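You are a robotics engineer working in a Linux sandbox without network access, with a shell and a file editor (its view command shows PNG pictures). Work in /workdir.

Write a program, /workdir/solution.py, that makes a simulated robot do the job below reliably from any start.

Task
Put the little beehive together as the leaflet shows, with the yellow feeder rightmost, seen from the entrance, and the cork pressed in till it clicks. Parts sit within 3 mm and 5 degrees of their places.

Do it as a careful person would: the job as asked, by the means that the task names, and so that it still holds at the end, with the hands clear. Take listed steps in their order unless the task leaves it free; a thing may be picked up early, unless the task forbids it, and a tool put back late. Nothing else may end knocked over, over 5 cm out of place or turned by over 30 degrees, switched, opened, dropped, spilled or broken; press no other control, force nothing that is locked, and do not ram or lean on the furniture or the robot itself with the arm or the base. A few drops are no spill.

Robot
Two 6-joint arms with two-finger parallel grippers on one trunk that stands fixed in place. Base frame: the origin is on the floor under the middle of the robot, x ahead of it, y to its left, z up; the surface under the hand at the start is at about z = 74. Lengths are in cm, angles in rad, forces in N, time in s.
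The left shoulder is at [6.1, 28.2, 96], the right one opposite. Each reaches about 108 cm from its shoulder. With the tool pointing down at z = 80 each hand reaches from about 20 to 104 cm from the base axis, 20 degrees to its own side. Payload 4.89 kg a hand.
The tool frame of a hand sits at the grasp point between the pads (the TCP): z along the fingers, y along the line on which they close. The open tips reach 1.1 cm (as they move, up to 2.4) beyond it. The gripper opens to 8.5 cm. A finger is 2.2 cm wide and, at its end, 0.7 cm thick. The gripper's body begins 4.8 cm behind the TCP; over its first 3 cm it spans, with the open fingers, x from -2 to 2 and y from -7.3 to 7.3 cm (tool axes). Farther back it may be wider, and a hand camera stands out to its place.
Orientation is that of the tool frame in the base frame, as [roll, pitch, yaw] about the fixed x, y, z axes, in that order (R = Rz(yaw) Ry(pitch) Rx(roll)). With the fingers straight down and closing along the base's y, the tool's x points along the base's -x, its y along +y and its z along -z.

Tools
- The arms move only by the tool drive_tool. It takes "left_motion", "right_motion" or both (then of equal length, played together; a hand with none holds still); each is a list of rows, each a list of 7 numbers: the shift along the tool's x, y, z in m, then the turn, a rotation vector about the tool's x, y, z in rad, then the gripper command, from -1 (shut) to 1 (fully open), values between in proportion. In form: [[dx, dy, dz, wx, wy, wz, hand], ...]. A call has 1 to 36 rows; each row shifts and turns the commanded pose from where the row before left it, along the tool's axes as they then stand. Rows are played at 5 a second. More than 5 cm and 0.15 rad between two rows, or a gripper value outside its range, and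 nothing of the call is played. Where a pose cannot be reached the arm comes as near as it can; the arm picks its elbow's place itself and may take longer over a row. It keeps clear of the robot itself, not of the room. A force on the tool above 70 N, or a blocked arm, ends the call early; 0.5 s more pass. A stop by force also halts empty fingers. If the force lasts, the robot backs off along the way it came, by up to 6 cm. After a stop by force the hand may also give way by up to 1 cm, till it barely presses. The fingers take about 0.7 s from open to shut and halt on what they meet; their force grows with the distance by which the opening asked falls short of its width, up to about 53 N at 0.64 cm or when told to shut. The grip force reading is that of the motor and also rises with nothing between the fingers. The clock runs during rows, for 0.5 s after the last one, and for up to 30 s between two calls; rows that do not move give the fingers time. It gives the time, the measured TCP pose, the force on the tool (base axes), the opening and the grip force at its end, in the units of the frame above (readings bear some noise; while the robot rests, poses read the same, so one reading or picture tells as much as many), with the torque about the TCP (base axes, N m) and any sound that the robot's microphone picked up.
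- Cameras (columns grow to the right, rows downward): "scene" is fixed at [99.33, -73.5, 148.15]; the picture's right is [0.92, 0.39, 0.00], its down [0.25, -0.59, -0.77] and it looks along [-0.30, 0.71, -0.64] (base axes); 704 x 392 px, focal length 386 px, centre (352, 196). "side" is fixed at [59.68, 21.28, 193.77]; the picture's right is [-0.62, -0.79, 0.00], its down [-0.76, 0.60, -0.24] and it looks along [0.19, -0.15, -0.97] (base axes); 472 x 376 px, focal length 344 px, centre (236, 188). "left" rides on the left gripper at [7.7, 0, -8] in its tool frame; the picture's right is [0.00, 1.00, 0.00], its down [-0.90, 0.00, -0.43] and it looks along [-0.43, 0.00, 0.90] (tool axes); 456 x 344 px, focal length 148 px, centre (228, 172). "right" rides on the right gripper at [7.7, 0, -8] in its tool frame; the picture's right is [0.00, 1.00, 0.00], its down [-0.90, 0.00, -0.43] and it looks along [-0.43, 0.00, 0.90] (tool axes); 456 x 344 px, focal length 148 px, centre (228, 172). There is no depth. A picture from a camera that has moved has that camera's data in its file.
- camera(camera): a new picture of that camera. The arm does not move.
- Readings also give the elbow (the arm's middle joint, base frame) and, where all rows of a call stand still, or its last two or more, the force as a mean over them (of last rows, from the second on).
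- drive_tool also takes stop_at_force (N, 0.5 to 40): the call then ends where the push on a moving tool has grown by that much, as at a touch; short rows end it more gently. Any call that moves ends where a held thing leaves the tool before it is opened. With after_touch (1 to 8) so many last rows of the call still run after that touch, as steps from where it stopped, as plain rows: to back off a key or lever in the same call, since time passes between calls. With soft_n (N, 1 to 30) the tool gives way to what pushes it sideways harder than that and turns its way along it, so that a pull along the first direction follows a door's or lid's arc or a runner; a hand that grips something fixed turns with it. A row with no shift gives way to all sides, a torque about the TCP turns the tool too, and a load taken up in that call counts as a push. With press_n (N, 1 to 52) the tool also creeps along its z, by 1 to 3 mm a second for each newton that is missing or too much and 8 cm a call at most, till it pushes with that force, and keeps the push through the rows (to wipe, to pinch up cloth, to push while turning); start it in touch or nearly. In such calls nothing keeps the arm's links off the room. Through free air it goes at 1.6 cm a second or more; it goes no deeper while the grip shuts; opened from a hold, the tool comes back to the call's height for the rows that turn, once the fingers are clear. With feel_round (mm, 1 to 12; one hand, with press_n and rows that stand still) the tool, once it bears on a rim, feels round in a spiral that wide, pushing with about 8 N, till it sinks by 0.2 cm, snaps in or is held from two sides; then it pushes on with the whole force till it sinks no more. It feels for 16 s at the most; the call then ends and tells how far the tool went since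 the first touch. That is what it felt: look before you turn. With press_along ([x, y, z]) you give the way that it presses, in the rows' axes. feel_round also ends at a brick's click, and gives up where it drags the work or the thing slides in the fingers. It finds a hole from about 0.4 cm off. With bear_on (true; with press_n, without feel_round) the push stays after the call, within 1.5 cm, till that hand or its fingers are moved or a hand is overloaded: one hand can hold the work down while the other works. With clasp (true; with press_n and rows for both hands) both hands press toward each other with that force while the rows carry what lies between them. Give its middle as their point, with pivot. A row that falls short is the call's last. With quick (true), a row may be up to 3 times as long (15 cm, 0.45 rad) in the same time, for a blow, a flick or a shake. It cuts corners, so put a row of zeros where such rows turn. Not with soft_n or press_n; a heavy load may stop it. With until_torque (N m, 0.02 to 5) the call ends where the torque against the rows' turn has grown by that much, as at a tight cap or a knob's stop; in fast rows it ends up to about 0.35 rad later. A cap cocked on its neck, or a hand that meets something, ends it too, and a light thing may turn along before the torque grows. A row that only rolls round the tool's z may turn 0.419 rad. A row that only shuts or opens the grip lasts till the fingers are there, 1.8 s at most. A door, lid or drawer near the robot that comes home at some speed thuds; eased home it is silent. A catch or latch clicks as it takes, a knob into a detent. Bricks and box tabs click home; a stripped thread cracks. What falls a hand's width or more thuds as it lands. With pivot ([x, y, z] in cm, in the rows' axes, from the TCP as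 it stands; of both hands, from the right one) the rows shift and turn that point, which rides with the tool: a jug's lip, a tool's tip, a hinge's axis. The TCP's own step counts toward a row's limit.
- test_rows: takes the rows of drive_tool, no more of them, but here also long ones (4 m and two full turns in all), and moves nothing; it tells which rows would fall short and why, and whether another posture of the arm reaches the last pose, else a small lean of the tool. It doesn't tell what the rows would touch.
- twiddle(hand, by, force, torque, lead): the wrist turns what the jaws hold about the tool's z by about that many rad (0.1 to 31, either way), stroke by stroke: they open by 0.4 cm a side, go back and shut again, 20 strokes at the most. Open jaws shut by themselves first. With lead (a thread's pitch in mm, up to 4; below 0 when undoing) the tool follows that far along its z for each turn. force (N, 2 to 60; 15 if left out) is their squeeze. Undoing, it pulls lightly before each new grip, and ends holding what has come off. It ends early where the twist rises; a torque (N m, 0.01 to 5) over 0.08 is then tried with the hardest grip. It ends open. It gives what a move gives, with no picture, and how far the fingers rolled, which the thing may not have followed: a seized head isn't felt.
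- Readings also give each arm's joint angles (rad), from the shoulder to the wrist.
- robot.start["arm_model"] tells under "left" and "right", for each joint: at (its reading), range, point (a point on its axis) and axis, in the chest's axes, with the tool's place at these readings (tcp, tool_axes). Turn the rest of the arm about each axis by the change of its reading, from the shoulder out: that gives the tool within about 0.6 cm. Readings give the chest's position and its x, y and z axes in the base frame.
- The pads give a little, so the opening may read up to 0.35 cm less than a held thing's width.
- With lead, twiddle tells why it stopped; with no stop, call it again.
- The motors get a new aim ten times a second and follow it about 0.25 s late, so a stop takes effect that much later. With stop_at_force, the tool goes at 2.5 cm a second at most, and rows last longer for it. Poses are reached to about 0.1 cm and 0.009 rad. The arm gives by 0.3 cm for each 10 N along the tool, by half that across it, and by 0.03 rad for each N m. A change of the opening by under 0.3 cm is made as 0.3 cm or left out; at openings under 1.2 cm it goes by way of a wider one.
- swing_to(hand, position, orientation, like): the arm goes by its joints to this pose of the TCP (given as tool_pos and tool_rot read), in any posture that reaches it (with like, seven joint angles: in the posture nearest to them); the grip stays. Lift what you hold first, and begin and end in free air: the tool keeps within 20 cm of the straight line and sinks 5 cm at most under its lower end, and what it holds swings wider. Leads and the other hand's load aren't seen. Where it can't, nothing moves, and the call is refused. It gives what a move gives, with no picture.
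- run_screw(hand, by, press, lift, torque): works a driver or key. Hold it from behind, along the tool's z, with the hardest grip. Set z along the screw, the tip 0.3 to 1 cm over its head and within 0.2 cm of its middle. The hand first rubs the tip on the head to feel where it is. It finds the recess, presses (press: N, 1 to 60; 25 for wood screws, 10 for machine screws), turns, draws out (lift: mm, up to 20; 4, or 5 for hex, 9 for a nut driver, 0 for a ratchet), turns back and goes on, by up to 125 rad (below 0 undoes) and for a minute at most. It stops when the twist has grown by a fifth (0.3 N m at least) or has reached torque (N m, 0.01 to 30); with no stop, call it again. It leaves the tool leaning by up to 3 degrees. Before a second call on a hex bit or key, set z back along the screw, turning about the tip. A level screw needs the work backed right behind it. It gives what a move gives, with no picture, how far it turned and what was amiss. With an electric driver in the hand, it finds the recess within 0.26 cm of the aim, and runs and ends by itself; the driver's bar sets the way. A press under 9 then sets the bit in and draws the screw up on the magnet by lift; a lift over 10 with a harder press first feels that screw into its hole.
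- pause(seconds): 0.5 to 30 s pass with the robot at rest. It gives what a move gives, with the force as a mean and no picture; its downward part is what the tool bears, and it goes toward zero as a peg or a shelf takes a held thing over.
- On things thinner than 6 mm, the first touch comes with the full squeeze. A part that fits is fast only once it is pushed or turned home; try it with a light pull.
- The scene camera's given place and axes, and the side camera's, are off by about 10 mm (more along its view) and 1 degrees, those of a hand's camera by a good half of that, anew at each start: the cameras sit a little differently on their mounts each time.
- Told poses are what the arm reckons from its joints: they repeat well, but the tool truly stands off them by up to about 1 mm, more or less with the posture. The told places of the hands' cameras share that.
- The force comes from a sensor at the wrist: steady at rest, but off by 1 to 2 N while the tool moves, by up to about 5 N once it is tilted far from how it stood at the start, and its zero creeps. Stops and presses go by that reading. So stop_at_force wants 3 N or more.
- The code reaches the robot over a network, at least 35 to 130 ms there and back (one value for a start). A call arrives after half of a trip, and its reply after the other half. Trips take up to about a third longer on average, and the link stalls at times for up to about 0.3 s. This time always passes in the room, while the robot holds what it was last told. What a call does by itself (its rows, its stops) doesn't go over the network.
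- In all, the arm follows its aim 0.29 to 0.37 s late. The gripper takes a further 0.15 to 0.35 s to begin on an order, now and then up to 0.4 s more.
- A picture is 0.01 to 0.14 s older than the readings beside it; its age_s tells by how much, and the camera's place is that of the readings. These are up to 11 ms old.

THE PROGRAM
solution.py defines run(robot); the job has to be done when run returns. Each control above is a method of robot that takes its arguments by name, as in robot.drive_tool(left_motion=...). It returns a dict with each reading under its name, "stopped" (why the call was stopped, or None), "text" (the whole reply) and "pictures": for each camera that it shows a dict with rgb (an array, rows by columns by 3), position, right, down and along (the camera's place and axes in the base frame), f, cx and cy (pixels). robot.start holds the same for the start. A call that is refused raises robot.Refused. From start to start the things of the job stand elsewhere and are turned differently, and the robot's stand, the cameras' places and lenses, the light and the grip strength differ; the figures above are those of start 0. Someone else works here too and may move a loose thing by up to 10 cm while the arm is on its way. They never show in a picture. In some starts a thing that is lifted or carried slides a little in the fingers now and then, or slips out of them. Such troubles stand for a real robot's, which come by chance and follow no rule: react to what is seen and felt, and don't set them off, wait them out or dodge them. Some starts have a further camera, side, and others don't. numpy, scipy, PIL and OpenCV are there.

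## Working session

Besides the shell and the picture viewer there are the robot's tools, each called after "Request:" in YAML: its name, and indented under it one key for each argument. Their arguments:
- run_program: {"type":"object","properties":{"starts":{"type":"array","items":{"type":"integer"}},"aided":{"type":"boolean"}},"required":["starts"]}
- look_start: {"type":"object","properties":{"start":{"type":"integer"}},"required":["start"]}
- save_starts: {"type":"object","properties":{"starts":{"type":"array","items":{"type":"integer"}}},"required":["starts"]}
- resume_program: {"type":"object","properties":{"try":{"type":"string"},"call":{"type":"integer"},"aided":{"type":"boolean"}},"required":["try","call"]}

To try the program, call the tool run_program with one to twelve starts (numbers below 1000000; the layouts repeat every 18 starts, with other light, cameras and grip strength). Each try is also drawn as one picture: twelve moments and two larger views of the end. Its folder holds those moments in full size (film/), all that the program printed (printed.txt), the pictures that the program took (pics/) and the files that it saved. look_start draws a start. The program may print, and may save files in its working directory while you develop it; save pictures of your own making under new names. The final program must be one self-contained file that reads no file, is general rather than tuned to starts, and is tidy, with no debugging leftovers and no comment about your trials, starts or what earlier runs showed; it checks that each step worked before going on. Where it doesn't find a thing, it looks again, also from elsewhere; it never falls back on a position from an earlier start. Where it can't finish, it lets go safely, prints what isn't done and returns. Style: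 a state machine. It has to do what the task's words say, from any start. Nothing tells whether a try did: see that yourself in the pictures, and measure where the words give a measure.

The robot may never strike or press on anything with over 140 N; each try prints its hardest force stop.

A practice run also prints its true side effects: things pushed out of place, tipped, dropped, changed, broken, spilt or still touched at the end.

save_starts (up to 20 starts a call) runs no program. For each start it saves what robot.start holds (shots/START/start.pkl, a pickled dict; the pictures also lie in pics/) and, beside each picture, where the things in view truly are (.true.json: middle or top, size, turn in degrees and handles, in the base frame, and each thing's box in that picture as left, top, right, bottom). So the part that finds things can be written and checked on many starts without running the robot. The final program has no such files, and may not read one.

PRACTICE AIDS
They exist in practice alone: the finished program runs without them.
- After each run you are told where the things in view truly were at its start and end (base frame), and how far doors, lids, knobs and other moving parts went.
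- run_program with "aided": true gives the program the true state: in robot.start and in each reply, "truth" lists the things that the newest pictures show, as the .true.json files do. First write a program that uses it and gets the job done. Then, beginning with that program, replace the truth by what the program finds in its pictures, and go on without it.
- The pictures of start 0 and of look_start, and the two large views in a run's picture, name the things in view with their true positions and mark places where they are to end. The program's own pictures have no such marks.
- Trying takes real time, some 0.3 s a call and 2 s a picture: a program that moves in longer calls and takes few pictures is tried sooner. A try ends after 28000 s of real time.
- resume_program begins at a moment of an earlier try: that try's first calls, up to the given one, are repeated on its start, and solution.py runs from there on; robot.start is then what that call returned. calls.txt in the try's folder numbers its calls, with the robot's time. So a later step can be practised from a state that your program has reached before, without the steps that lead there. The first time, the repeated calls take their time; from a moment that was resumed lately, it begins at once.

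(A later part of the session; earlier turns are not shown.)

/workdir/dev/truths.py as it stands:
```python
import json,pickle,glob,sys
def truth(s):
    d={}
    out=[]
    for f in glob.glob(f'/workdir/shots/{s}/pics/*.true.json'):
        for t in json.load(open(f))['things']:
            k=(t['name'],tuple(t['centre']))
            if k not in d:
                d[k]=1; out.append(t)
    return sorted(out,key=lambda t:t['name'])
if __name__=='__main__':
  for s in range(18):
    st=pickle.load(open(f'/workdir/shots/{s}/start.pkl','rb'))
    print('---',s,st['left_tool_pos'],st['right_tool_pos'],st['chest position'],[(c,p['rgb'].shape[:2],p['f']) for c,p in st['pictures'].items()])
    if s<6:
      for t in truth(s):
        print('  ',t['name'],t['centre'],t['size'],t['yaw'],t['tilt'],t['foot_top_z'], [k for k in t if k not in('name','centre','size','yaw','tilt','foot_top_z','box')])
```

View /workdir/dev/a.png

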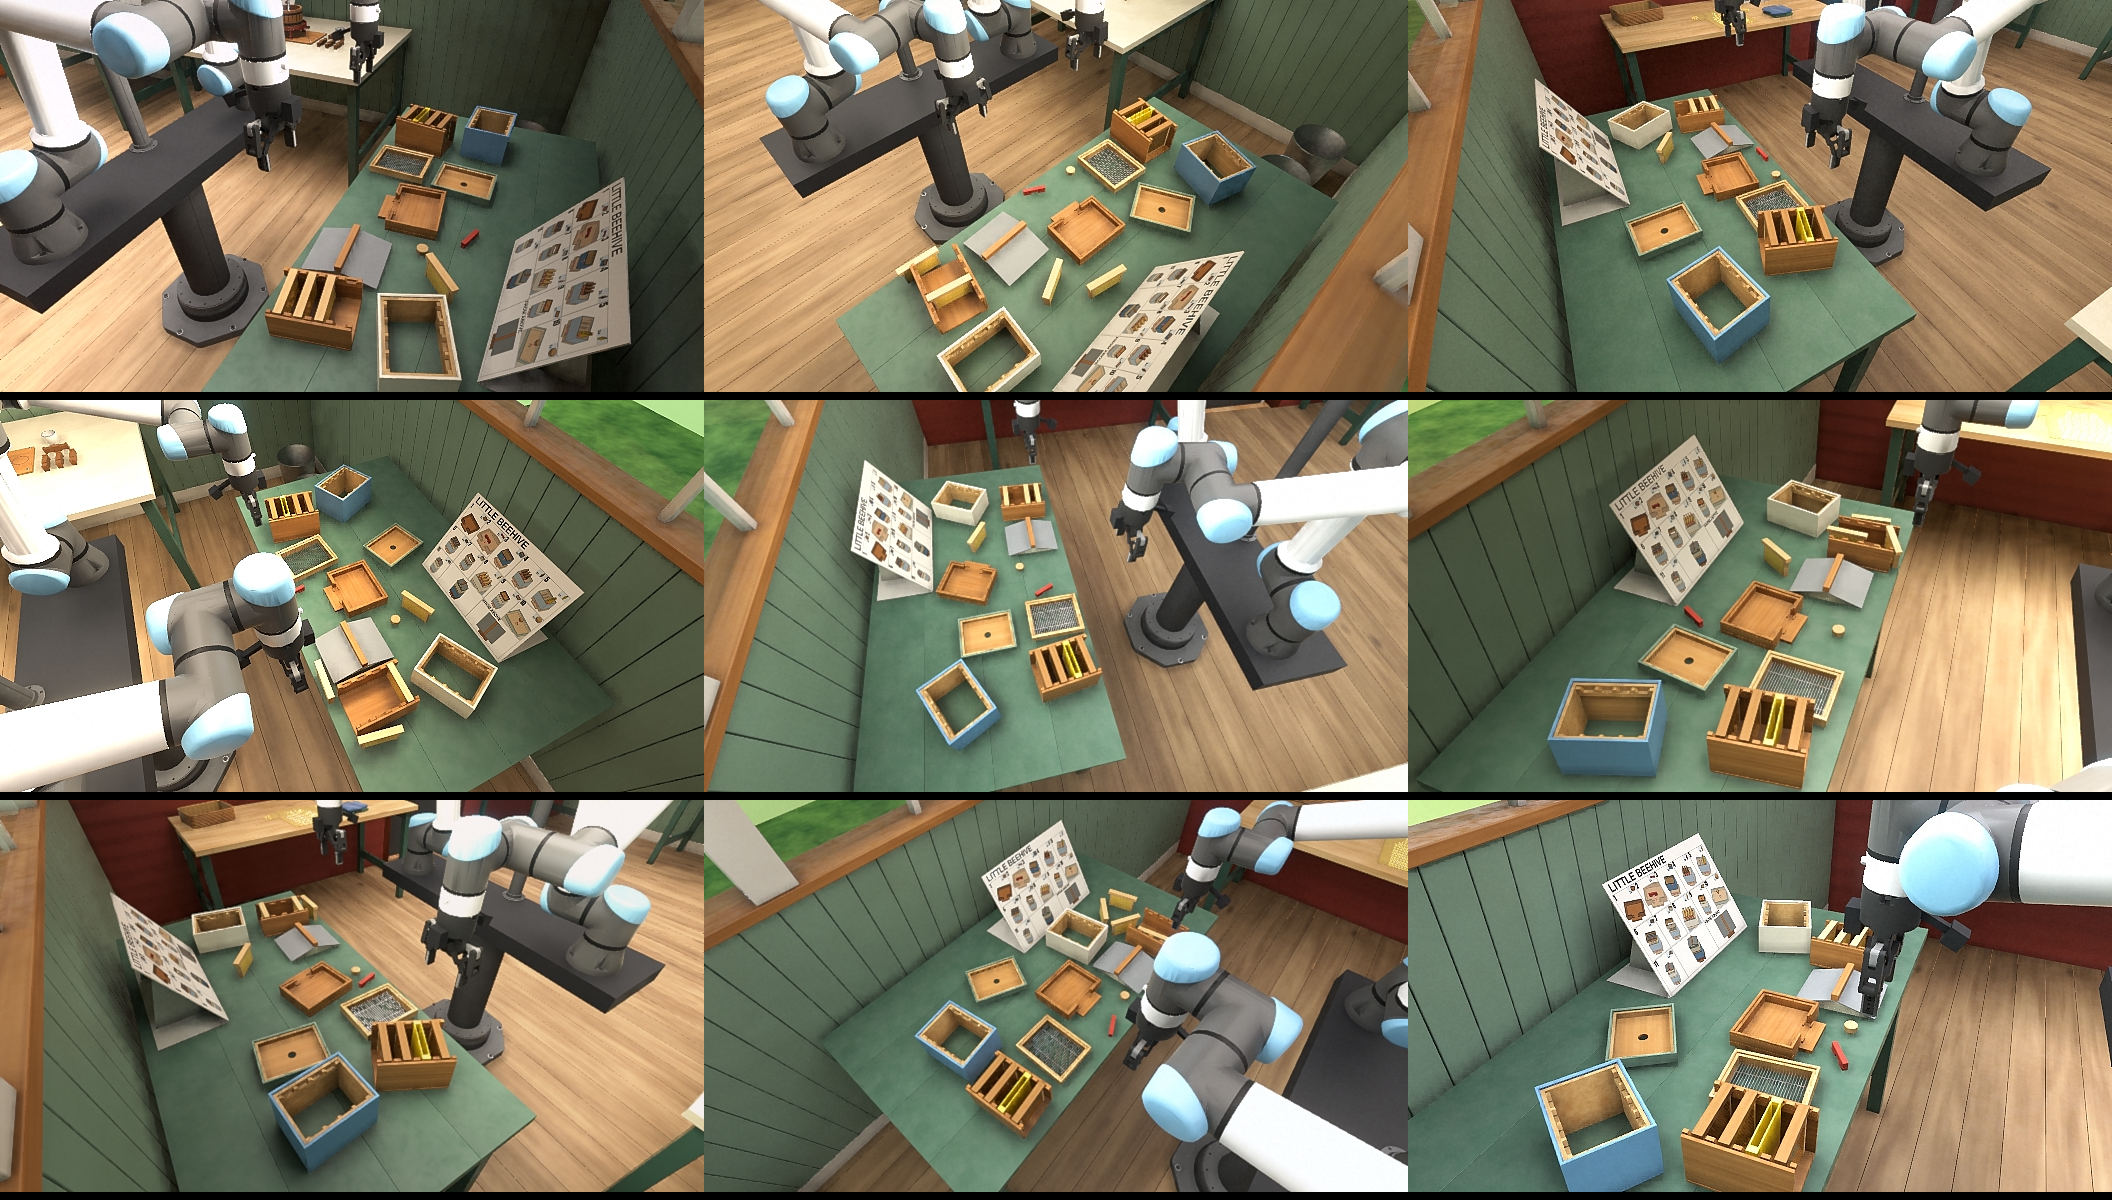

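View /workdir/dev/b.png

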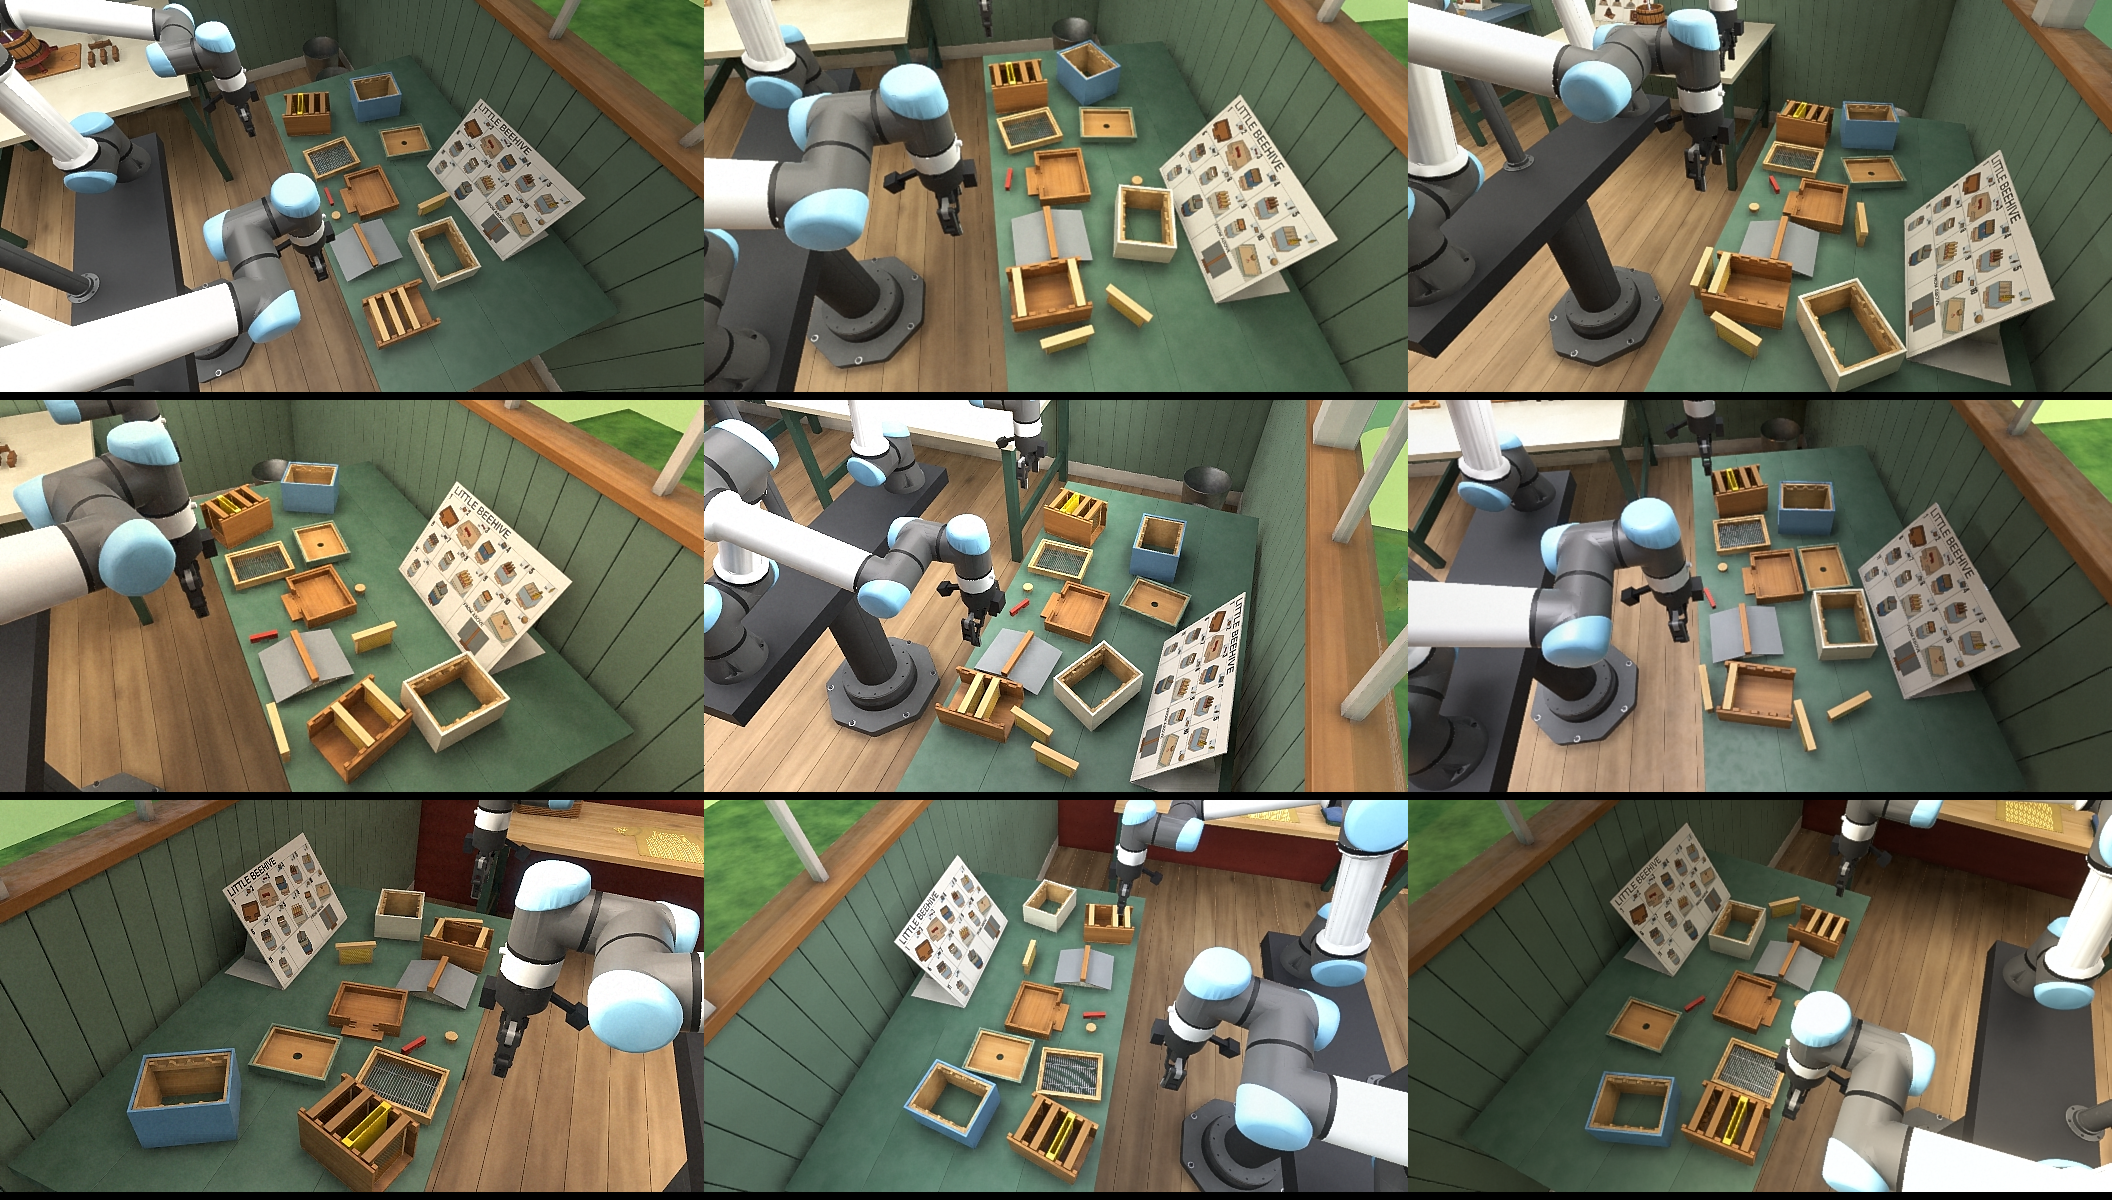

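```bash
cd /workdir; python3 -c "
import sys; sys.path.insert(0,'dev')
from truths import truth
import collections
D=collections.defaultdict(list)
for s in range(18):
    for t in truth(s): D[t['name']].append((s,t))
for n,l in D.items():
    print(n, set(tuple(t['size']) for s,t in l))
    print('   '+'; '.join(f\"{s}:{t['centre'][0]:.0f},{t['centre'][1]:.0f},{t['yaw']:.0f}\"+(f\",z{t['foot_top_z'][0]}\" if 'frame' in n and n!='deep frame' and n!='frame feeder' or (t['foot_top_z'][0] not in (74.0,75.6)) else '')+(f' TILT{t[\"tilt\"]}' if t['tilt'] else '') for s,t in l))
"
```

```text
cork bung {(3.0, 3.0, 2.1)}
   0:89,-4,4; 1:66,12,102; 2:65,12,175; 3:91,-16,48; 4:79,-5,135; 5:69,-12,-72; 6:68,1,-124; 7:68,-3,-167; 8:68,-12,-30; 9:68,-4,52; 10:102,-4,71; 11:67,4,27; 12:96,8,-69; 13:67,10,73; 14:69,6,31; 15:66,-0,-93; 16:70,-2,109; 17:68,-6,-128
deep frame {(1.8, 11.4, 9.8)}
   0:69,49,-8; 0:77,48,-8; 0:81,47,-8; 1:66,41,-8; 1:75,40,-8; 1:79,40,-8; 2:71,44,-20; 2:79,41,-20; 2:83,39,-20; 3:70,38,-9; 3:79,37,-9; 3:83,36,-9; 4:66,38,7; 4:74,38,7; 4:79,39,7; 5:68,24,9; 5:76,26,9; 5:81,27,9; 6:71,42,-29; 6:79,38,-29; 6:83,36,-29; 7:66,44,5; 7:75,45,5; 7:79,46,5; 8:66,29,3; 8:74,30,3; 8:78,30,3; 9:68,43,-19; 9:76,40,-19; 9:80,39,-19; 10:66,37,2; 10:74,38,2; 10:78,38,2; 11:67,48,-6; 11:76,47,-6; 11:80,47,-6; 12:67,49,19; 12:75,51,19; 12:79,53,19; 13:66,44,-10; 13:74,42,-10; 13:78,42,-10; 14:71,35,7; 14:80,36,7; 14:84,37,7; 15:68,39,-19; 15:76,36,-19; 15:80,34,-19; 16:66,35,-14; 16:75,33,-14; 16:79,32,-14; 17:65,35,3; 17:74,36,3; 17:78,36,3
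deep hive box {(17.6, 14.0, 11.6)}
   0:96,54,87; 1:99,43,-18; 2:101,49,103; 3:99,41,26; 4:103,43,118; 5:102,34,-160; 6:101,41,-175; 7:95,43,7; 8:96,37,145; 9:102,39,-9; 10:96,41,113; 11:95,52,10; 12:100,56,-31; 13:102,36,-89; 14:99,24,-10; 15:108,42,30; 16:99,32,171; 17:94,42,19
entrance block {(7.0, 1.2, 2.0)}
   0:100,5,68; 1:64,-1,-119; 2:63,-1,-89; 3:66,8,-170; 4:72,7,-155; 5:104,-4,-30; 6:67,6,-163; 7:65,8,-65; 8:67,-2,-54; 9:69,4,89; 10:65,2,78; 11:70,17,122; 12:67,3,-8; 13:67,2,64; 14:64,-5,108; 15:73,6,61; 16:70,-7,17; 17:98,6,64
frame feeder {(1.8, 11.4, 9.8)}
   0:73,49,-8; 1:71,41,-8; 2:75,42,-20; 3:74,38,-9; 4:70,38,7; 5:72,25,9; 6:75,40,-29; 7:71,45,5; 8:70,30,3; 9:72,42,-19; 10:70,38,2; 11:71,48,-6; 12:71,50,19; 13:70,43,-10; 14:75,36,7; 15:72,37,-19; 16:71,34,-14; 17:70,36,3
hive floor {(17.6, 17.0, 3.8)}
   0:82,10,-85; 1:84,-0,-93; 2:80,5,84; 3:84,0,-90; 4:98,-2,-24; 5:87,-10,-95; 6:83,0,13; 7:82,6,-90; 8:81,-6,-89; 9:81,-0,-93; 10:79,0,-92; 11:84,10,-90; 12:84,10,-90; 13:83,6,-94; 14:84,0,-90; 15:87,-0,-170; 16:87,-4,-91; 17:82,-0,-88
hive roof {(19.2, 15.2, 5.4)}
   0:72,-13,5; 1:74,-21,3; 2:73,-15,3; 3:74,-20,0; 4:73,-19,-1; 5:76,-29,1; 6:74,-23,-1; 7:74,-14,0; 8:74,-24,2; 9:72,-19,2; 10:74,-20,0; 11:77,-9,2; 12:73,-9,0; 13:74,-15,-7; 14:74,-18,1; 15:74,-20,0; 16:77,-25,5; 17:77,-20,1
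inner cover {(17.6, 14.0, 3.0)}
   0:93,28,-2; 1:96,22,28; 2:105,18,2; 3:106,12,-162; 4:94,20,1; 5:98,10,-6; 6:100,20,-10; 7:106,19,64; 8:107,10,-56; 9:104,16,-12; 10:99,20,-9; 11:99,31,-161; 12:94,31,85; 13:105,16,-10; 14:100,1,-90; 15:96,20,8; 16:94,14,0; 17:107,19,4
queen excluder {(17.6, 14.0, 3.0)}
   0:72,31,0; 1:74,24,-5; 2:73,24,0; 3:75,20,7; 4:71,18,0; 5:73,9,0; 6:72,20,1; 7:74,26,-1; 8:77,13,6; 9:75,19,3; 10:74,21,11; 11:73,31,-2; 12:73,29,-1; 13:73,25,0; 14:76,19,2; 15:72,18,-1; 16:73,14,8; 17:73,20,3
shallow frame {(1.8, 11.4, 6.6)}
   0:67,-33,12,z75.6; 0:71,-32,12,z75.6; 0:76,-31,12,z75.6; 0:96,-13,45,z74.0; 1:64,-42,-5,z74.0; 1:92,-20,28,z74.0; 1:77,-40,-12,z75.6; 1:101,-10,168,z74.0; 2:68,-32,-10,z75.6; 2:72,-33,-10,z75.6; 2:77,-33,-10,z75.6; 2:93,-17,144,z74.0; 3:69,-46,-100,z74.0; 3:62,-27,177,z74.0; 3:98,-16,-157,z74.0; 3:80,-36,0,z75.6; 4:66,-36,-3,z75.6; 4:71,-37,-3,z75.6; 4:93,-21,-32,z74.0; 4:79,-37,-3,z75.6; 5:64,-46,-155,z74.6 TILT6; 5:72,-56,97,z74.0; 5:77,-45,-90,z74.8; 5:93,-31,56,z74.0; 6:69,-39,-10,z75.6; 6:63,-41,-179,z74.0; 6:97,-22,140,z74.0; 6:82,-41,-10,z75.6; 7:85,-29,-29,z74.0; 7:94,-40,102,z74.0; 7:73,-28,-82,z74.8; 7:95,-29,42,z74.0; 8:70,-41,-1,z75.6; 8:75,-41,-1,z75.6; 8:79,-41,-1,z75.6; 8:83,-41,-1,z75.6; 9:66,-41,-3,z75.6; 9:71,-41,-3,z75.6; 9:75,-42,-3,z75.6; 9:99,-14,-86,z74.0; 10:65,-36,2,z75.6; 10:74,-46,-82,z74.0; 10:89,-41,-139,z74.0; 10:78,-35,2,z75.6; 11:67,-25,3,z75.6; 11:62,-23,3,z74.0; 11:75,-36,-108,z74.0; 11:97,3,9,z74.0; 12:91,-11,-92,z74.0; 12:76,-31,16,z75.6; 12:62,-25,177,z74.0; 12:84,-29,16,z75.6; 13:93,-40,81,z74.0; 13:69,-32,0,z75.6; 13:73,-32,0,z75.6; 13:85,-34,-106,z74.0; 14:68,-36,-14,z75.6; 14:62,-34,-174,z74.0; 14:84,-46,6,z74.0; 14:96,-43,108,z74.0; 15:67,-36,0,z75.6; 15:74,-46,107,z74.0; 15:99,-21,121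,z74.0; 15:80,-36,0,z75.6; 16:66,-48,9,z75.6; 16:70,-47,9,z75.6; 16:96,-23,-178,z74.0; 16:79,-45,9,z75.6; 17:66,-35,-2,z75.6; 17:71,-36,-2,z75.6; 17:75,-36,-2,z75.6; 17:88,-42,133,z74.0
shallow hive box {(17.6, 14.0, 8.4)}
   0:95,-32,112; 1:96,-43,-94; 2:97,-35,-151; 3:95,-40,117; 4:98,-40,151; 5:93,-57,168; 6:98,-43,-12; 7:95,-12,-174; 8:97,-46,111; 9:93,-30,-93; 10:99,-20,-105; 11:96,-30,125; 12:98,-34,-177; 13:97,-18,-120; 14:100,-21,86; 15:94,-46,104; 16:96,-51,-102; 17:98,-24,-85
```

Request:
look_start:
  start: 5

```text
time_s: 0.0
left_tool_pos: [41.19, 57.78, 98.93]
left_tool_rot: [3.142, 0.0, -3.141]
left_wrist_force: [0.0, 0.0, 0.0]
left_torque: [0.0, 0.0, 0.0]
left_width: 8.5
left_grasp_force: 0.0
left_joint angles: [-0.777, -0.248, 0.0, 2.185, 1.937, 1.571, -0.777]
left_elbow: [-0.89, 34.2, 137.22]
right_tool_pos: [57.25, -25.2, 103.67]
right_tool_rot: [3.142, -0.002, -3.141]
right_wrist_force: [0.0, 0.0, 0.0]
right_torque: [0.0, 0.0, 0.0]
right_width: 8.5
right_grasp_force: 0.0
right_joint angles: [0.066, 0.106, 0.0, 1.733, 1.838, 1.571, 0.065]
right_elbow: [10.39, -41.0, 138.3]
chest position: [0.01, 0.02, 95.99]
chest axes: [[1.0, -0.0004, 0.0], [0.0004, 1.0, 0.0], [0.0, 0.0, 1.0]]
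pictures: runs/002_start5/pics/000_scene.png, runs/002_start5/pics/000_right.png, runs/002_start5/pics/000_left.png, runs/002_start5/pics/000_side.png
```

View /workdir/runs/002_start5/pics/000_side.png

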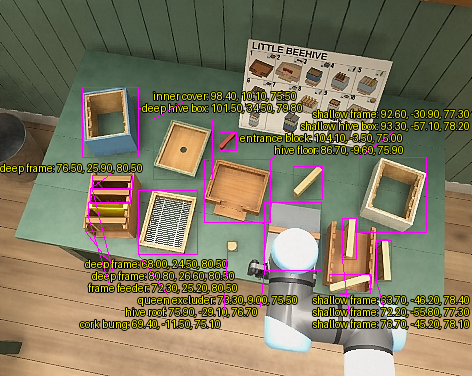

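```bash
cd /workdir; python3 -c "
from PIL import Image
ims=[Image.open(f'shots/{s}/pics/000_side.png') for s in range(18)]
W=Image.new('RGB',(472*4,376*3))
for k in range(12): W.paste(ims[k],(k%4*472,k//4*376))
W.save('dev/a.png')
"
```

```text
(no output)
```

View /workdir/dev/a.png

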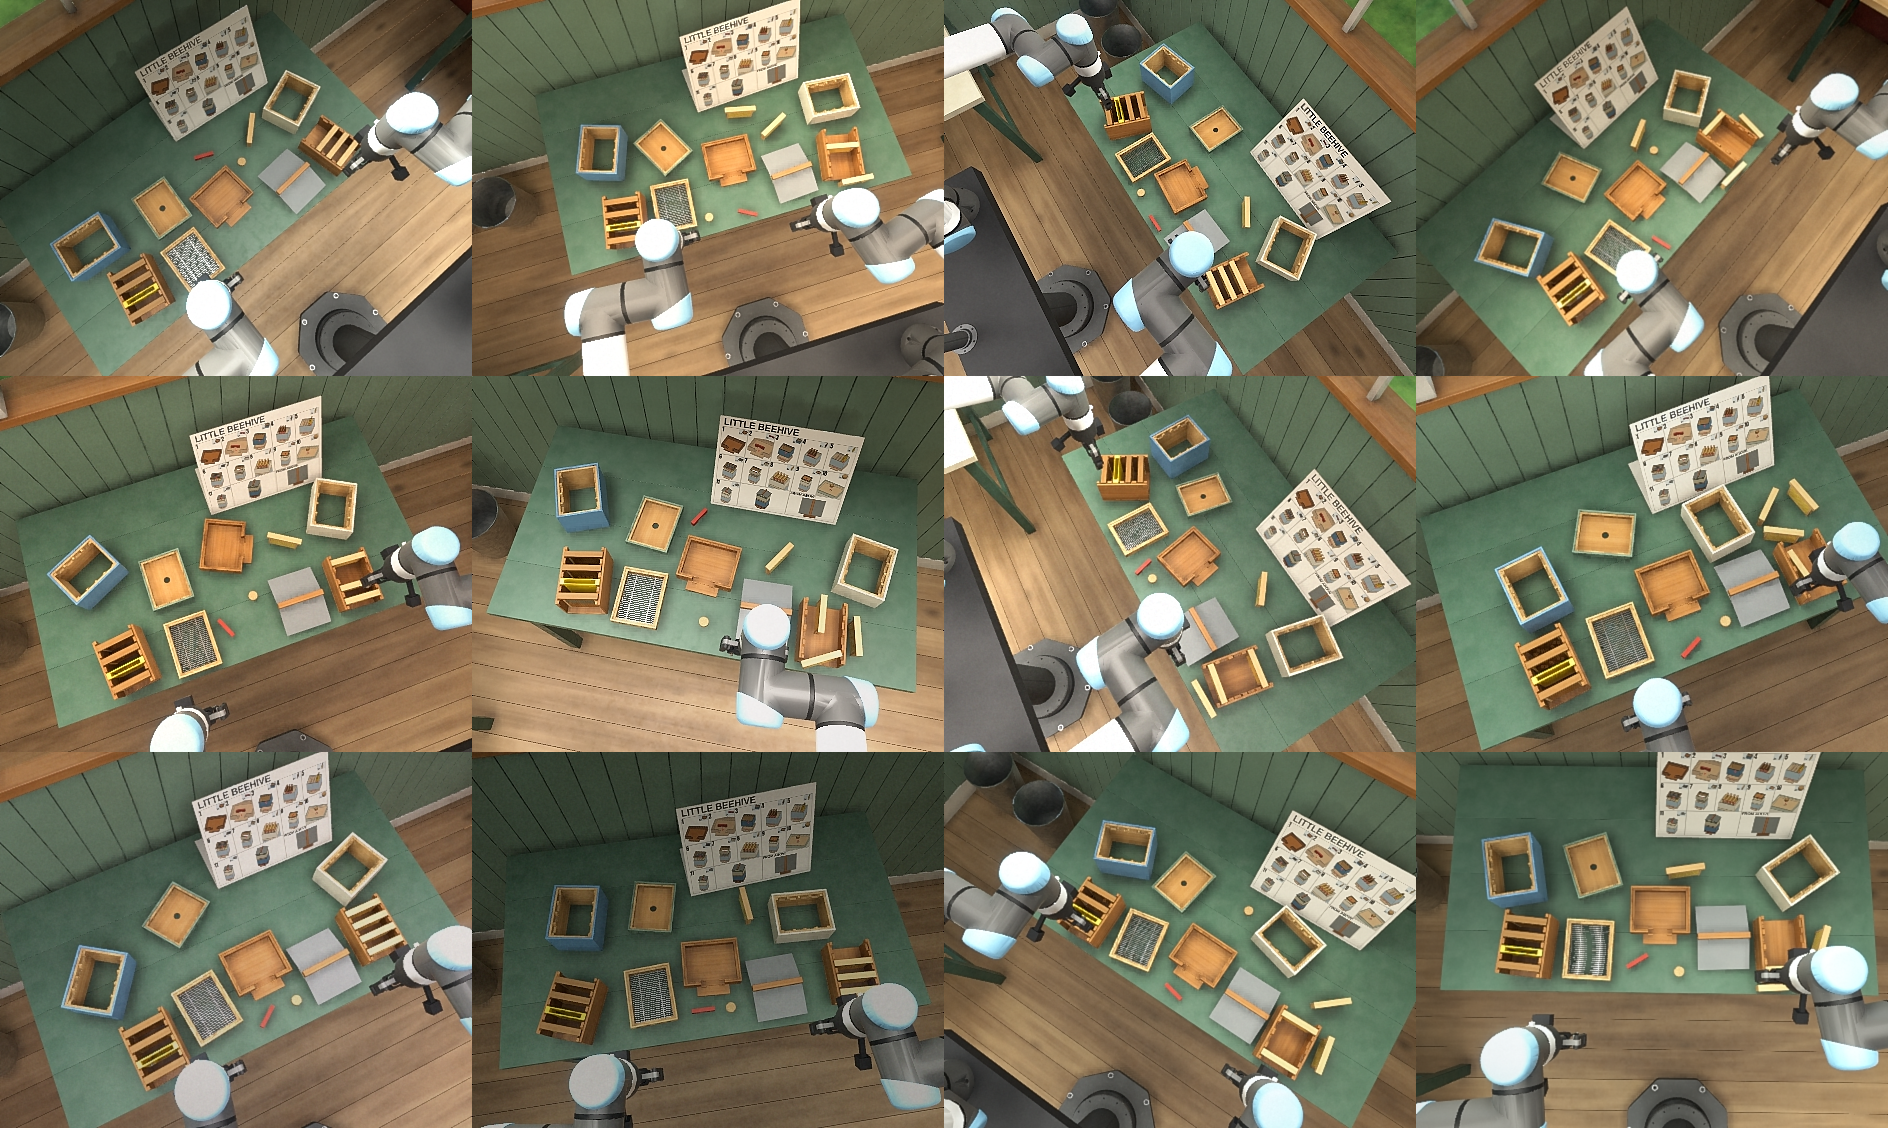

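```bash
cd /workdir; cat > dev/base0.py <<'E'
import numpy as np, time, pickle
from scipy.spatial.transform import Rotation as Rot

def down(yaw_deg=0.0, pitch_deg=0.0):
    """fingers down; yaw 0: camera toward the robot. pitch>0: fingers lean outward."""
    R0=np.diag([-1.,1.,-1.])
    return Rot.from_euler('z',yaw_deg,degrees=True).as_matrix()@Rot.from_euler('y',-pitch_deg,degrees=True).as_matrix()@R0

class Bot:
    def __init__(s,robot):
        s.r=robot; s.last=robot.start; s.grip={'left':1.0,'right':1.0}
    def pose(s,h):
        return np.array(s.last[h+'_tool_pos'],float),Rot.from_euler('xyz',s.last[h+'_tool_rot']).as_matrix()
    def rows(s,h,p,R,step=4.5,astep=0.14,g=None):
        p0,R0=s.pose(h); p=np.array(p,float)
        rv=Rot.from_matrix(R0.T@R).as_rotvec()
        n=int(max(1,np.ceil(np.linalg.norm(p-p0)/step),np.ceil(np.linalg.norm(rv)/astep)))
        rows=[];Rc=R0
        g=s.grip[h] if g is None else g
        for i in range(n):
            d=Rc.T@(p-p0)/n/100
            rows.append([*map(float,d),*map(float,rv/n),g])
            Rc=Rc@Rot.from_rotvec(rv/n).as_matrix()
        return rows
    def move(s,h,p,R,g=None,step=4.5,extra=0,**kw):
        if g is not None: s.grip[h]=g
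        rows=s.rows(h,p,R,step)+[[0,0,0,0,0,0,s.grip[h]]]*extra
        while rows:
            t=time.time()
            s.last=s.r.drive_tool(**{h+'_motion':rows[:36]},**kw); rows=rows[36:]
            pp,RR=s.pose(h)
            print(h,'->',np.round(p,2),'got',pp,'aerr',np.round(Rot.from_matrix(R.T@RR).as_rotvec(),3),s.last['stopped'],'F',s.last[h+'_wrist_force'],'w',s.last[h+'_width'],list(s.last.get('pictures',{})),'t',s.last['time_s'],round(time.time()-t,2))
            if s.last['stopped']: break
        return s.last
E
cat dev/base0.py > solution.py; cat >> solution.py <<'E'

def run(robot):
    b=Bot(robot)
    print([m for m in dir(robot) if not m.startswith('_')])
    b.move('right',[95,-12,110],down(0,15))
    print(b.last['text']); print(b.last.keys())
    r=robot.camera(camera='right'); print(r['text'], r.keys())
    b.move('right',[104,-12,100],down(0,15))
    r=robot.camera(camera='right')
E
python3 -c "
import json,numpy as np
c=json.load(open('start0/pics/000_side.json'));d=json.load(open('start0/pics/000_scene.json'))
def ray(c,u,v): return np.array(c['position']),np.array(c['along'])+np.array(c['right'])*(u-c['cx'])/c['f']+np.array(c['down'])*(v-c['cy'])/c['f']
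def tri(*rs):
    A=0;b=0
    for o,v in rs:
        v=v/np.linalg.norm(v);P=np.eye(3)-np.outer(v,v);A=A+P;b=b+P@o
    return np.linalg.solve(A,b)
print(tri(ray(c,135,67),ray(d,624,178)),tri(ray(c,247,5),ray(d,630,344)),tri(ray(c,268,91),ray(d,478,381)),tri(ray(c,174,141),ray(d,513,238)))
"
```

```text
[126.69677847   7.5987176   99.83106093] [123.50634516 -33.73332359  99.54088753] [107.67323248 -31.72436718  70.98975323] [111.10574225   9.76319673  73.42087121]
```

```bash
cd /workdir; cat dev/base0.py > solution.py; cat >> solution.py <<'E'

def run(robot):
    b=Bot(robot)
    print([m for m in dir(robot) if not m.startswith('_')])
    b.move('right',[100,-12,105],down(0,35))
    print(b.last['text']); print(b.last.keys())
    r=robot.camera(camera='right'); print(r['text'], r.keys())
    for p in ([114,-24,99],[114,-12,99],[114,0,99],[112,0,92],[112,-12,92],[112,-24,92]):
        b.move('right',p,down(0,45),stop_at_force=10)
    b.move('right',[90,-24,110],down(0,0))
E
```

```text
(no output)
```

Request:
run_program:
  starts: [0]
  aided: true

```text
start 0: the program ran to its end; ended at 16 s after 9 calls; force stops 0; side effects: none; picture: runs/003_start0/film.png
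truly, at the start (base frame, cm): hive floor middle [81.9, 9.7, 75.9], turned -85.0 degrees; entrance block middle [99.5, 5.3, 75.0], turned 68.0 degrees; deep hive box middle [96.0, 53.5, 79.8], turned 87.0 degrees; deep frame middle [68.6, 49.2, 80.5], turned -8.0 degrees; deep frame middle [77.2, 48.0, 80.5], turned -8.0 degrees; deep frame middle [81.4, 47.4, 80.5], turned -8.0 degrees; frame feeder middle [72.9, 48.6, 80.5], turned -8.0 degrees; queen excluder middle [72.3, 30.8, 75.5], turned 0.0 degrees; shallow hive box middle [94.8, -31.6, 78.2], turned 112.0 degrees; shallow frame middle [67.0, -32.8, 78.9], turned 12.0 degrees; shallow frame middle [71.2, -31.9, 78.9], turned 12.0 degrees; shallow frame middle [75.5, -31.0, 78.9], turned 12.0 degrees; shallow frame middle [95.6, -13.3, 77.3], turned 45.0 degrees; inner cover middle [93.3, 28.4, 75.5], turned -2.0 degrees; hive roof middle [72.4, -13.3, 76.7], turned 5.0 degrees; cork bung middle [89.0, -3.9, 75.1], turned 4.0 degrees
truly, at the end (base frame, cm): hive floor middle [81.9, 9.7, 75.9], turned -85.0 degrees; entrance block middle [99.5, 5.3, 75.0], turned 68.0 degrees; deep hive box middle [96.0, 53.5, 79.8], turned 87.0 degrees; deep frame middle [68.6, 49.2, 80.5], turned -8.0 degrees; deep frame middle [77.2, 48.0, 80.5], turned -8.0 degrees; deep frame middle [81.4, 47.4, 80.5], turned -8.0 degrees; frame feeder middle [72.9, 48.6, 80.5], turned -8.0 degrees; queen excluder middle [72.3, 30.8, 75.5], turned 0.0 degrees; shallow hive box middle [94.8, -31.6, 78.2], turned 112.0 degrees; shallow frame middle [67.0, -32.8, 78.9], turned 12.0 degrees; shallow frame middle [71.2, -31.9, 78.9], turned 12.0 degrees; shallow frame middle [75.5, -31.0, 78.9], turned 12.0 degrees; shallow frame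 middle [95.6, -13.3, 77.3], turned 45.0 degrees; inner cover middle [93.3, 28.4, 75.5], turned -2.0 degrees; hive roof middle [72.4, -13.3, 76.7], turned 5.0 degrees; cork bung middle [89.0, -3.9, 75.1], turned 4.0 degrees
['Refused', 'start']
right -> [100 -12 105] got [ 99.97 -11.95 105.07] aerr [ 0.003  0.004 -0.   ] None F [-0.9, 0.1, 0.3] w 8.51 [] t 2.5 1.42
time_s: 2.5
left_tool_pos: [58.74, 28.8, 104.89]
left_tool_rot: [-3.142, 0.002, -3.141]
left_wrist_force: [-0.2, 1.6, 0.2]
left_torque: [-0.23, -0.03, 0.01]
left_width: 8.51
left_grasp_force: 0.0
left_joint angles: [-0.003, 0.108, 0.0, 1.7, 1.808, 1.571, -0.003]
left_elbow: [10.62, 41.28, 138.29]
right_tool_pos: [99.97, -11.95, 105.07]
right_tool_rot: [-3.138, 0.607, 3.142]
right_wrist_force: [-0.9, 0.1, 0.3]
right_torque: [0.01, -0.12, 0.02]
right_width: 8.51
right_grasp_force: 0.0
right_joint angles: [0.202, 1.066, 0.0, 0.433, 2.098, 1.689, 0.166]
right_elbow: [42.29, -33.78, 116.51]
right joints allow a turn about the tool's z of: [2.793, -3.142]
chest position: [-0.03, 0.01, 96.01]
chest axes: [[1.0, 0.0001, 0.0001], [-0.0001, 1.0, -0.0001], [-0.0001, 0.0001, 1.0]]
dict_keys(['stopped', 'text', 'time_s', 'left_tool_pos', 'left_tool_rot', 'left_wrist_force', 'left_torque', 'left_width', 'left_grasp_force', 'left_joint angles', 'left_elbow', 'right_tool_pos', 'right_tool_rot', 'right_wrist_force', 'right_torque', 'right_width', 'right_grasp_force', 'right_joint angles', 'right_elbow', "right joints allow a turn about the tool's z of", 'chest position', 'chest axes', 'truth', 'pictures'])
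taken dict_keys(['stopped', 'text', 'taken', 'truth', 'pictures'])
right -> [114 -24  99] got [106.37 -17.57 102.23] aerr [ 0.     0.087 -0.   ] None F [-1.1, -0.1, -1.1] w 8.51 [] t 6.9 2.45
right -> [114 -12  99] got [106.48 -17.41 102.08] aerr [-0.     0.085  0.   ] None F [-0.3, -0.4, -0.7] w 8.51 [] t 7.8 0.71
right -> [114   0  99] got [106.51 -17.19 101.97] aerr [-0.003  0.08   0.001] None F [-0.8, -0.1, -0.9] w 8.51 [] t 9.0 0.68
right -> [112   0  92] got [106.52 -16.39 101.4 ] aerr [-0.005  0.071  0.004] None F [-0.4, -0.5, -0.3] w 8.51 [] t 10.1 0.61
right -> [112 -12  92] got [106.82 -16.1  100.64] aerr [-0.003  0.061  0.001] None F [-0.7, -0.6, -0.2] w 8.51 [] t 11.2 0.58
right -> [112 -24  92] got [109.13 -20.08  96.23] aerr [-0.004  0.029  0.003] None F [-0.6, -0.2, -0.5] w 8.51 [] t 14.4 1.73
right -> [ 90 -24 110] got [ 95.44 -22.95 106.05] aerr [-0.003 -0.223  0.001] None F [-0.2, -0.2, -0.6] w 8.51 [] t 16.3 1.24
```

```bash
cd /workdir; ls -R runs/003_start0; cat runs/003_start0/calls.txt; python3 -c "
from PIL import Image
import glob
f=sorted(glob.glob('runs/003_start0/pics/*right.png'))[-1]
Image.open(f).rotate(180).resize((1368,1032),Image.LANCZOS).save('dev/a.png')"
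```

```text
runs/003_start0:
calls.txt
film
film.png
pics
printed.txt
solution.py

runs/003_start0/film:
00_0s.png
01_0s.png
02_7s.png
03_7s.png
04_7s.png
05_7s.png
06_14s.png
07_14s.png
08_14s.png
09_14s.png
10_16s.png
11_16s.png

runs/003_start0/pics:
000_left.json
000_left.png
000_right.json
000_right.png
000_scene.json
000_scene.png
000_side.json
000_side.png
002_right.json
002_right.png
1 2.5 s drive_tool
2 2.6 s camera
3 6.9 s drive_tool
4 7.8 s drive_tool
5 9.0 s drive_tool
6 10.1 s drive_tool
7 11.2 s drive_tool
8 14.4 s drive_tool
9 16.3 s drive_tool
```

View /workdir/dev/a.png

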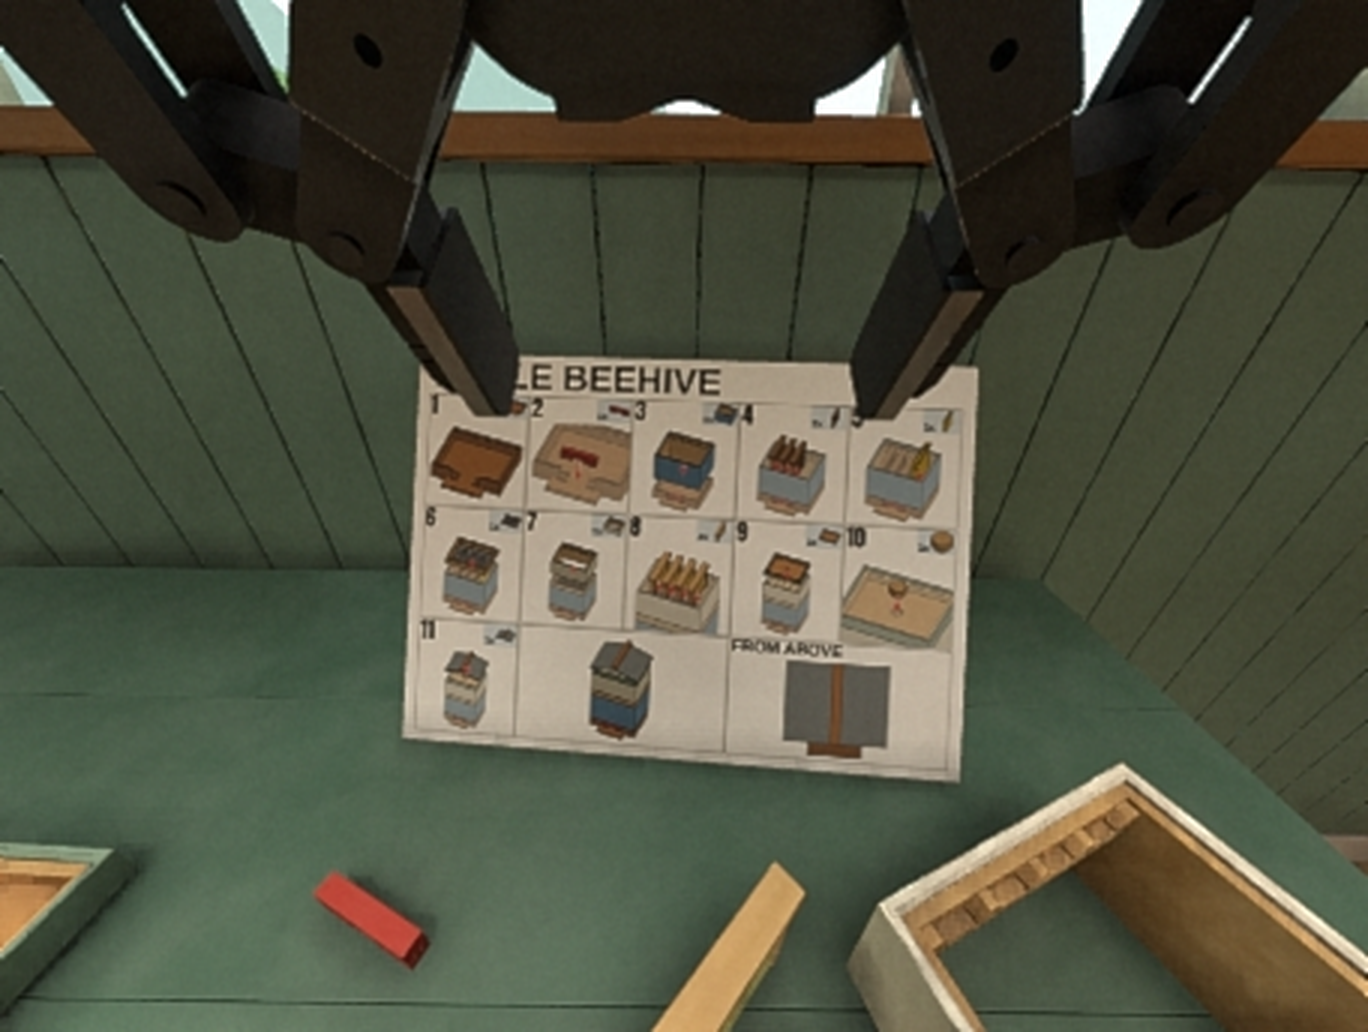

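```bash
cd /workdir; cat > dev/kin.py <<'E'
import numpy as np, pickle
from scipy.spatial.transform import Rotation as Rot
def rotm(a,t):
    K=np.array([[0,-a[2],a[1]],[a[2],0,-a[0]],[-a[1],a[0],0]])
    return np.eye(3)+np.sin(t)*K+(1-np.cos(t))*K@K
class Arm:
    def __init__(s,start,h):
        m=start['arm_model'][h]
        s.at=np.array(m['at']); s.rng=np.array(m['range']); s.pt=np.array(m['point']); s.ax=np.array(m['axis'])
        s.tcp=np.array(m['tcp']); s.R=np.array(m['tool_axes']).T
        s.c=np.array(start['chest position']); s.C=np.array(start['chest axes']).T
        s.idx=[i for i in range(7) if np.linalg.norm(s.ax[i])>0.5]
    def fk(s,q):
        R=s.C.copy(); t=s.c.copy(); pts=[];axs=[]
        for i in s.idx:
            pts.append(R@s.pt[i]+t); axs.append(R@s.ax[i])
            Ri=rotm(s.ax[i]/np.linalg.norm(s.ax[i]),q[i]-s.at[i])
            t=t+R@(s.pt[i]-Ri@s.pt[i]); R=R@Ri
        return R@s.tcp+t,R@s.R,np.array(pts),np.array(axs)
    def ik(s,p,R,q0,it=60):
        q=np.array(q0,float)
        for k in range(it):
            pp,RR,pts,axs=s.fk(q)
            e=np.r_[p-pp,20*Rot.from_matrix(R@RR.T).as_rotvec()]
            if np.linalg.norm(e)<0.01: break
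            J=np.vstack([np.cross(axs,pp-pts).T,20*axs.T])
            d=np.linalg.solve(J.T@J+0.5*np.eye(6),J.T@e)
            d*=min(1,0.3/np.abs(d).max())
            q[s.idx]+=d; q=np.clip(q,s.rng[:,0],s.rng[:,1])
        return q,np.linalg.norm(e)
if __name__=='__main__':
    import sys; sys.path.insert(0,'/workdir/dev')
    from base0 import down
    st=pickle.load(open('/workdir/shots/0/start.pkl','rb'))
    a=Arm(st,'right')
    print(a.fk([0.202, 1.066, 0.0, 0.433, 2.098, 1.689, 0.166])[:2], down(0,35))
    for pitch in (0,10,20,30,45,60,80,90):
        out=[]
        for y,z in ((-42,80),(-30,80),(-12,80),(0,80),(10,80),(-12,90),(-12,100),(0,110),(10,110)):
            q=a.at; best=0
            for x in np.arange(70,125,1.0):
                q,e=a.ik(np.array([x,y,z]),down(0,pitch),q)
                if e<0.1 and q[3]>0.2: best=x
                else: break
            out.append((y,z,best))
        print(pitch,[(y,z,int(b)) for y,z,b in out])
E
python3 dev/kin.py
```

```text
(array([ 99.96214866, -12.01530945, 105.16465353]), array([[-8.20119962e-01,  1.70856777e-03,  5.72193054e-01],
       [-2.95674765e-04,  9.99996428e-01, -3.41228574e-03],
       [-5.72196748e-01, -2.96559527e-03, -8.20112771e-01]])) [[-0.81915204  0.          0.57357644]
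 [ 0.          1.          0.        ]
 [-0.57357644  0.         -0.81915204]]
0 [(-42, 80, 97), (-30, 80, 97), (-12, 80, 92), (0, 80, 87), (10, 80, 81), (-12, 90, 91), (-12, 100, 87), (0, 110, 77), (10, 110, 70)]
10 [(-42, 80, 102), (-30, 80, 101), (-12, 80, 97), (0, 80, 91), (10, 80, 85), (-12, 90, 95), (-12, 100, 92), (0, 110, 82), (10, 110, 75)]
20 [(-42, 80, 105), (-30, 80, 105), (-12, 80, 100), (0, 80, 95), (10, 80, 89), (-12, 90, 99), (-12, 100, 97), (0, 110, 87), (10, 110, 80)]
30 [(-42, 80, 109), (-30, 80, 108), (-12, 80, 103), (0, 80, 98), (10, 80, 92), (-12, 90, 103), (-12, 100, 101), (0, 110, 92), (10, 110, 85)]
45 [(-42, 80, 112), (-30, 80, 111), (-12, 80, 107), (0, 80, 101), (10, 80, 96), (-12, 90, 107), (-12, 100, 106), (0, 110, 98), (10, 110, 91)]
60 [(-42, 80, 113), (-30, 80, 112), (-12, 80, 107), (0, 80, 102), (10, 80, 96), (-12, 90, 108), (-12, 100, 108), (0, 110, 101), (10, 110, 95)]
80 [(-42, 80, 111), (-30, 80, 110), (-12, 80, 105), (0, 80, 99), (10, 80, 92), (-12, 90, 107), (-12, 100, 108), (0, 110, 102), (10, 110, 95)]
90 [(-42, 80, 0), (-30, 80, 107), (-12, 80, 102), (0, 80, 96), (10, 80, 88), (-12, 90, 105), (-12, 100, 106), (0, 110, 100), (10, 110, 93)]
```

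```bash
cd /workdir; python3 -c "
from PIL import Image
import numpy as np,pickle
from scipy.spatial.transform import Rotation as Rot
W=Image.new('RGB',(456*4,344*3))
for k in range(12): W.paste(Image.open(f'shots/{k}/pics/000_right.png'),(k%4*456,k//4*344))
W.save('dev/a.png')
for k in range(5):
  st=pickle.load(open(f'shots/{k}/start.pkl','rb'))
  for h in ('left','right'):
    p=st['pictures'][h];R=Rot.from_euler('xyz',st[h+'_tool_rot']).as_matrix()
    print(k,h,np.round(R.T@(p['position']-st[h+'_tool_pos']),2),np.round(R.T@p['right'],4),np.round(R.T@p['along'],4))
"
```

```text
0 left [ 7.71  0.04 -7.98] [-0.0025  1.     -0.001 ] [-4.324e-01 -2.000e-04  9.016e-01]
0 right [ 7.69  0.05 -7.91] [-2.1e-03  1.0e+00 -9.0e-04] [-4.322e-01 -1.000e-04  9.017e-01]
1 left [ 7.68 -0.06 -7.94] [-1.8e-03  1.0e+00  5.0e-04] [-0.4312 -0.0012  0.9023]
1 right [ 7.75 -0.08 -7.89] [-1.9e-03  1.0e+00  2.0e-04] [-0.431  -0.001   0.9023]
2 left [ 7.71 -0.06 -7.95] [3.e-03 1.e+00 8.e-04] [-4.295e-01  6.000e-04  9.031e-01]
2 right [ 7.76 -0.03 -7.9 ] [ 1.7e-03  1.0e+00 -7.0e-04] [-0.4305  0.0014  0.9027]
3 left [ 7.7  -0.05 -7.98] [-6.0e-04  1.0e+00 -1.8e-03] [-0.4301  0.0014  0.9028]
3 right [ 7.72  0.   -7.91] [ 6.e-04  1.e+00 -1.e-04] [-4.311e-01  4.000e-04  9.023e-01]
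4 left [ 7.74  0.03 -7.98] [-8.e-04  1.e+00 -1.e-04] [-4.307e-01 -1.000e-04  9.024e-01]
4 right [ 7.67  0.07 -7.9 ] [-0.0023  1.     -0.0016] [-4.305e-01  5.000e-04  9.027e-01]
```

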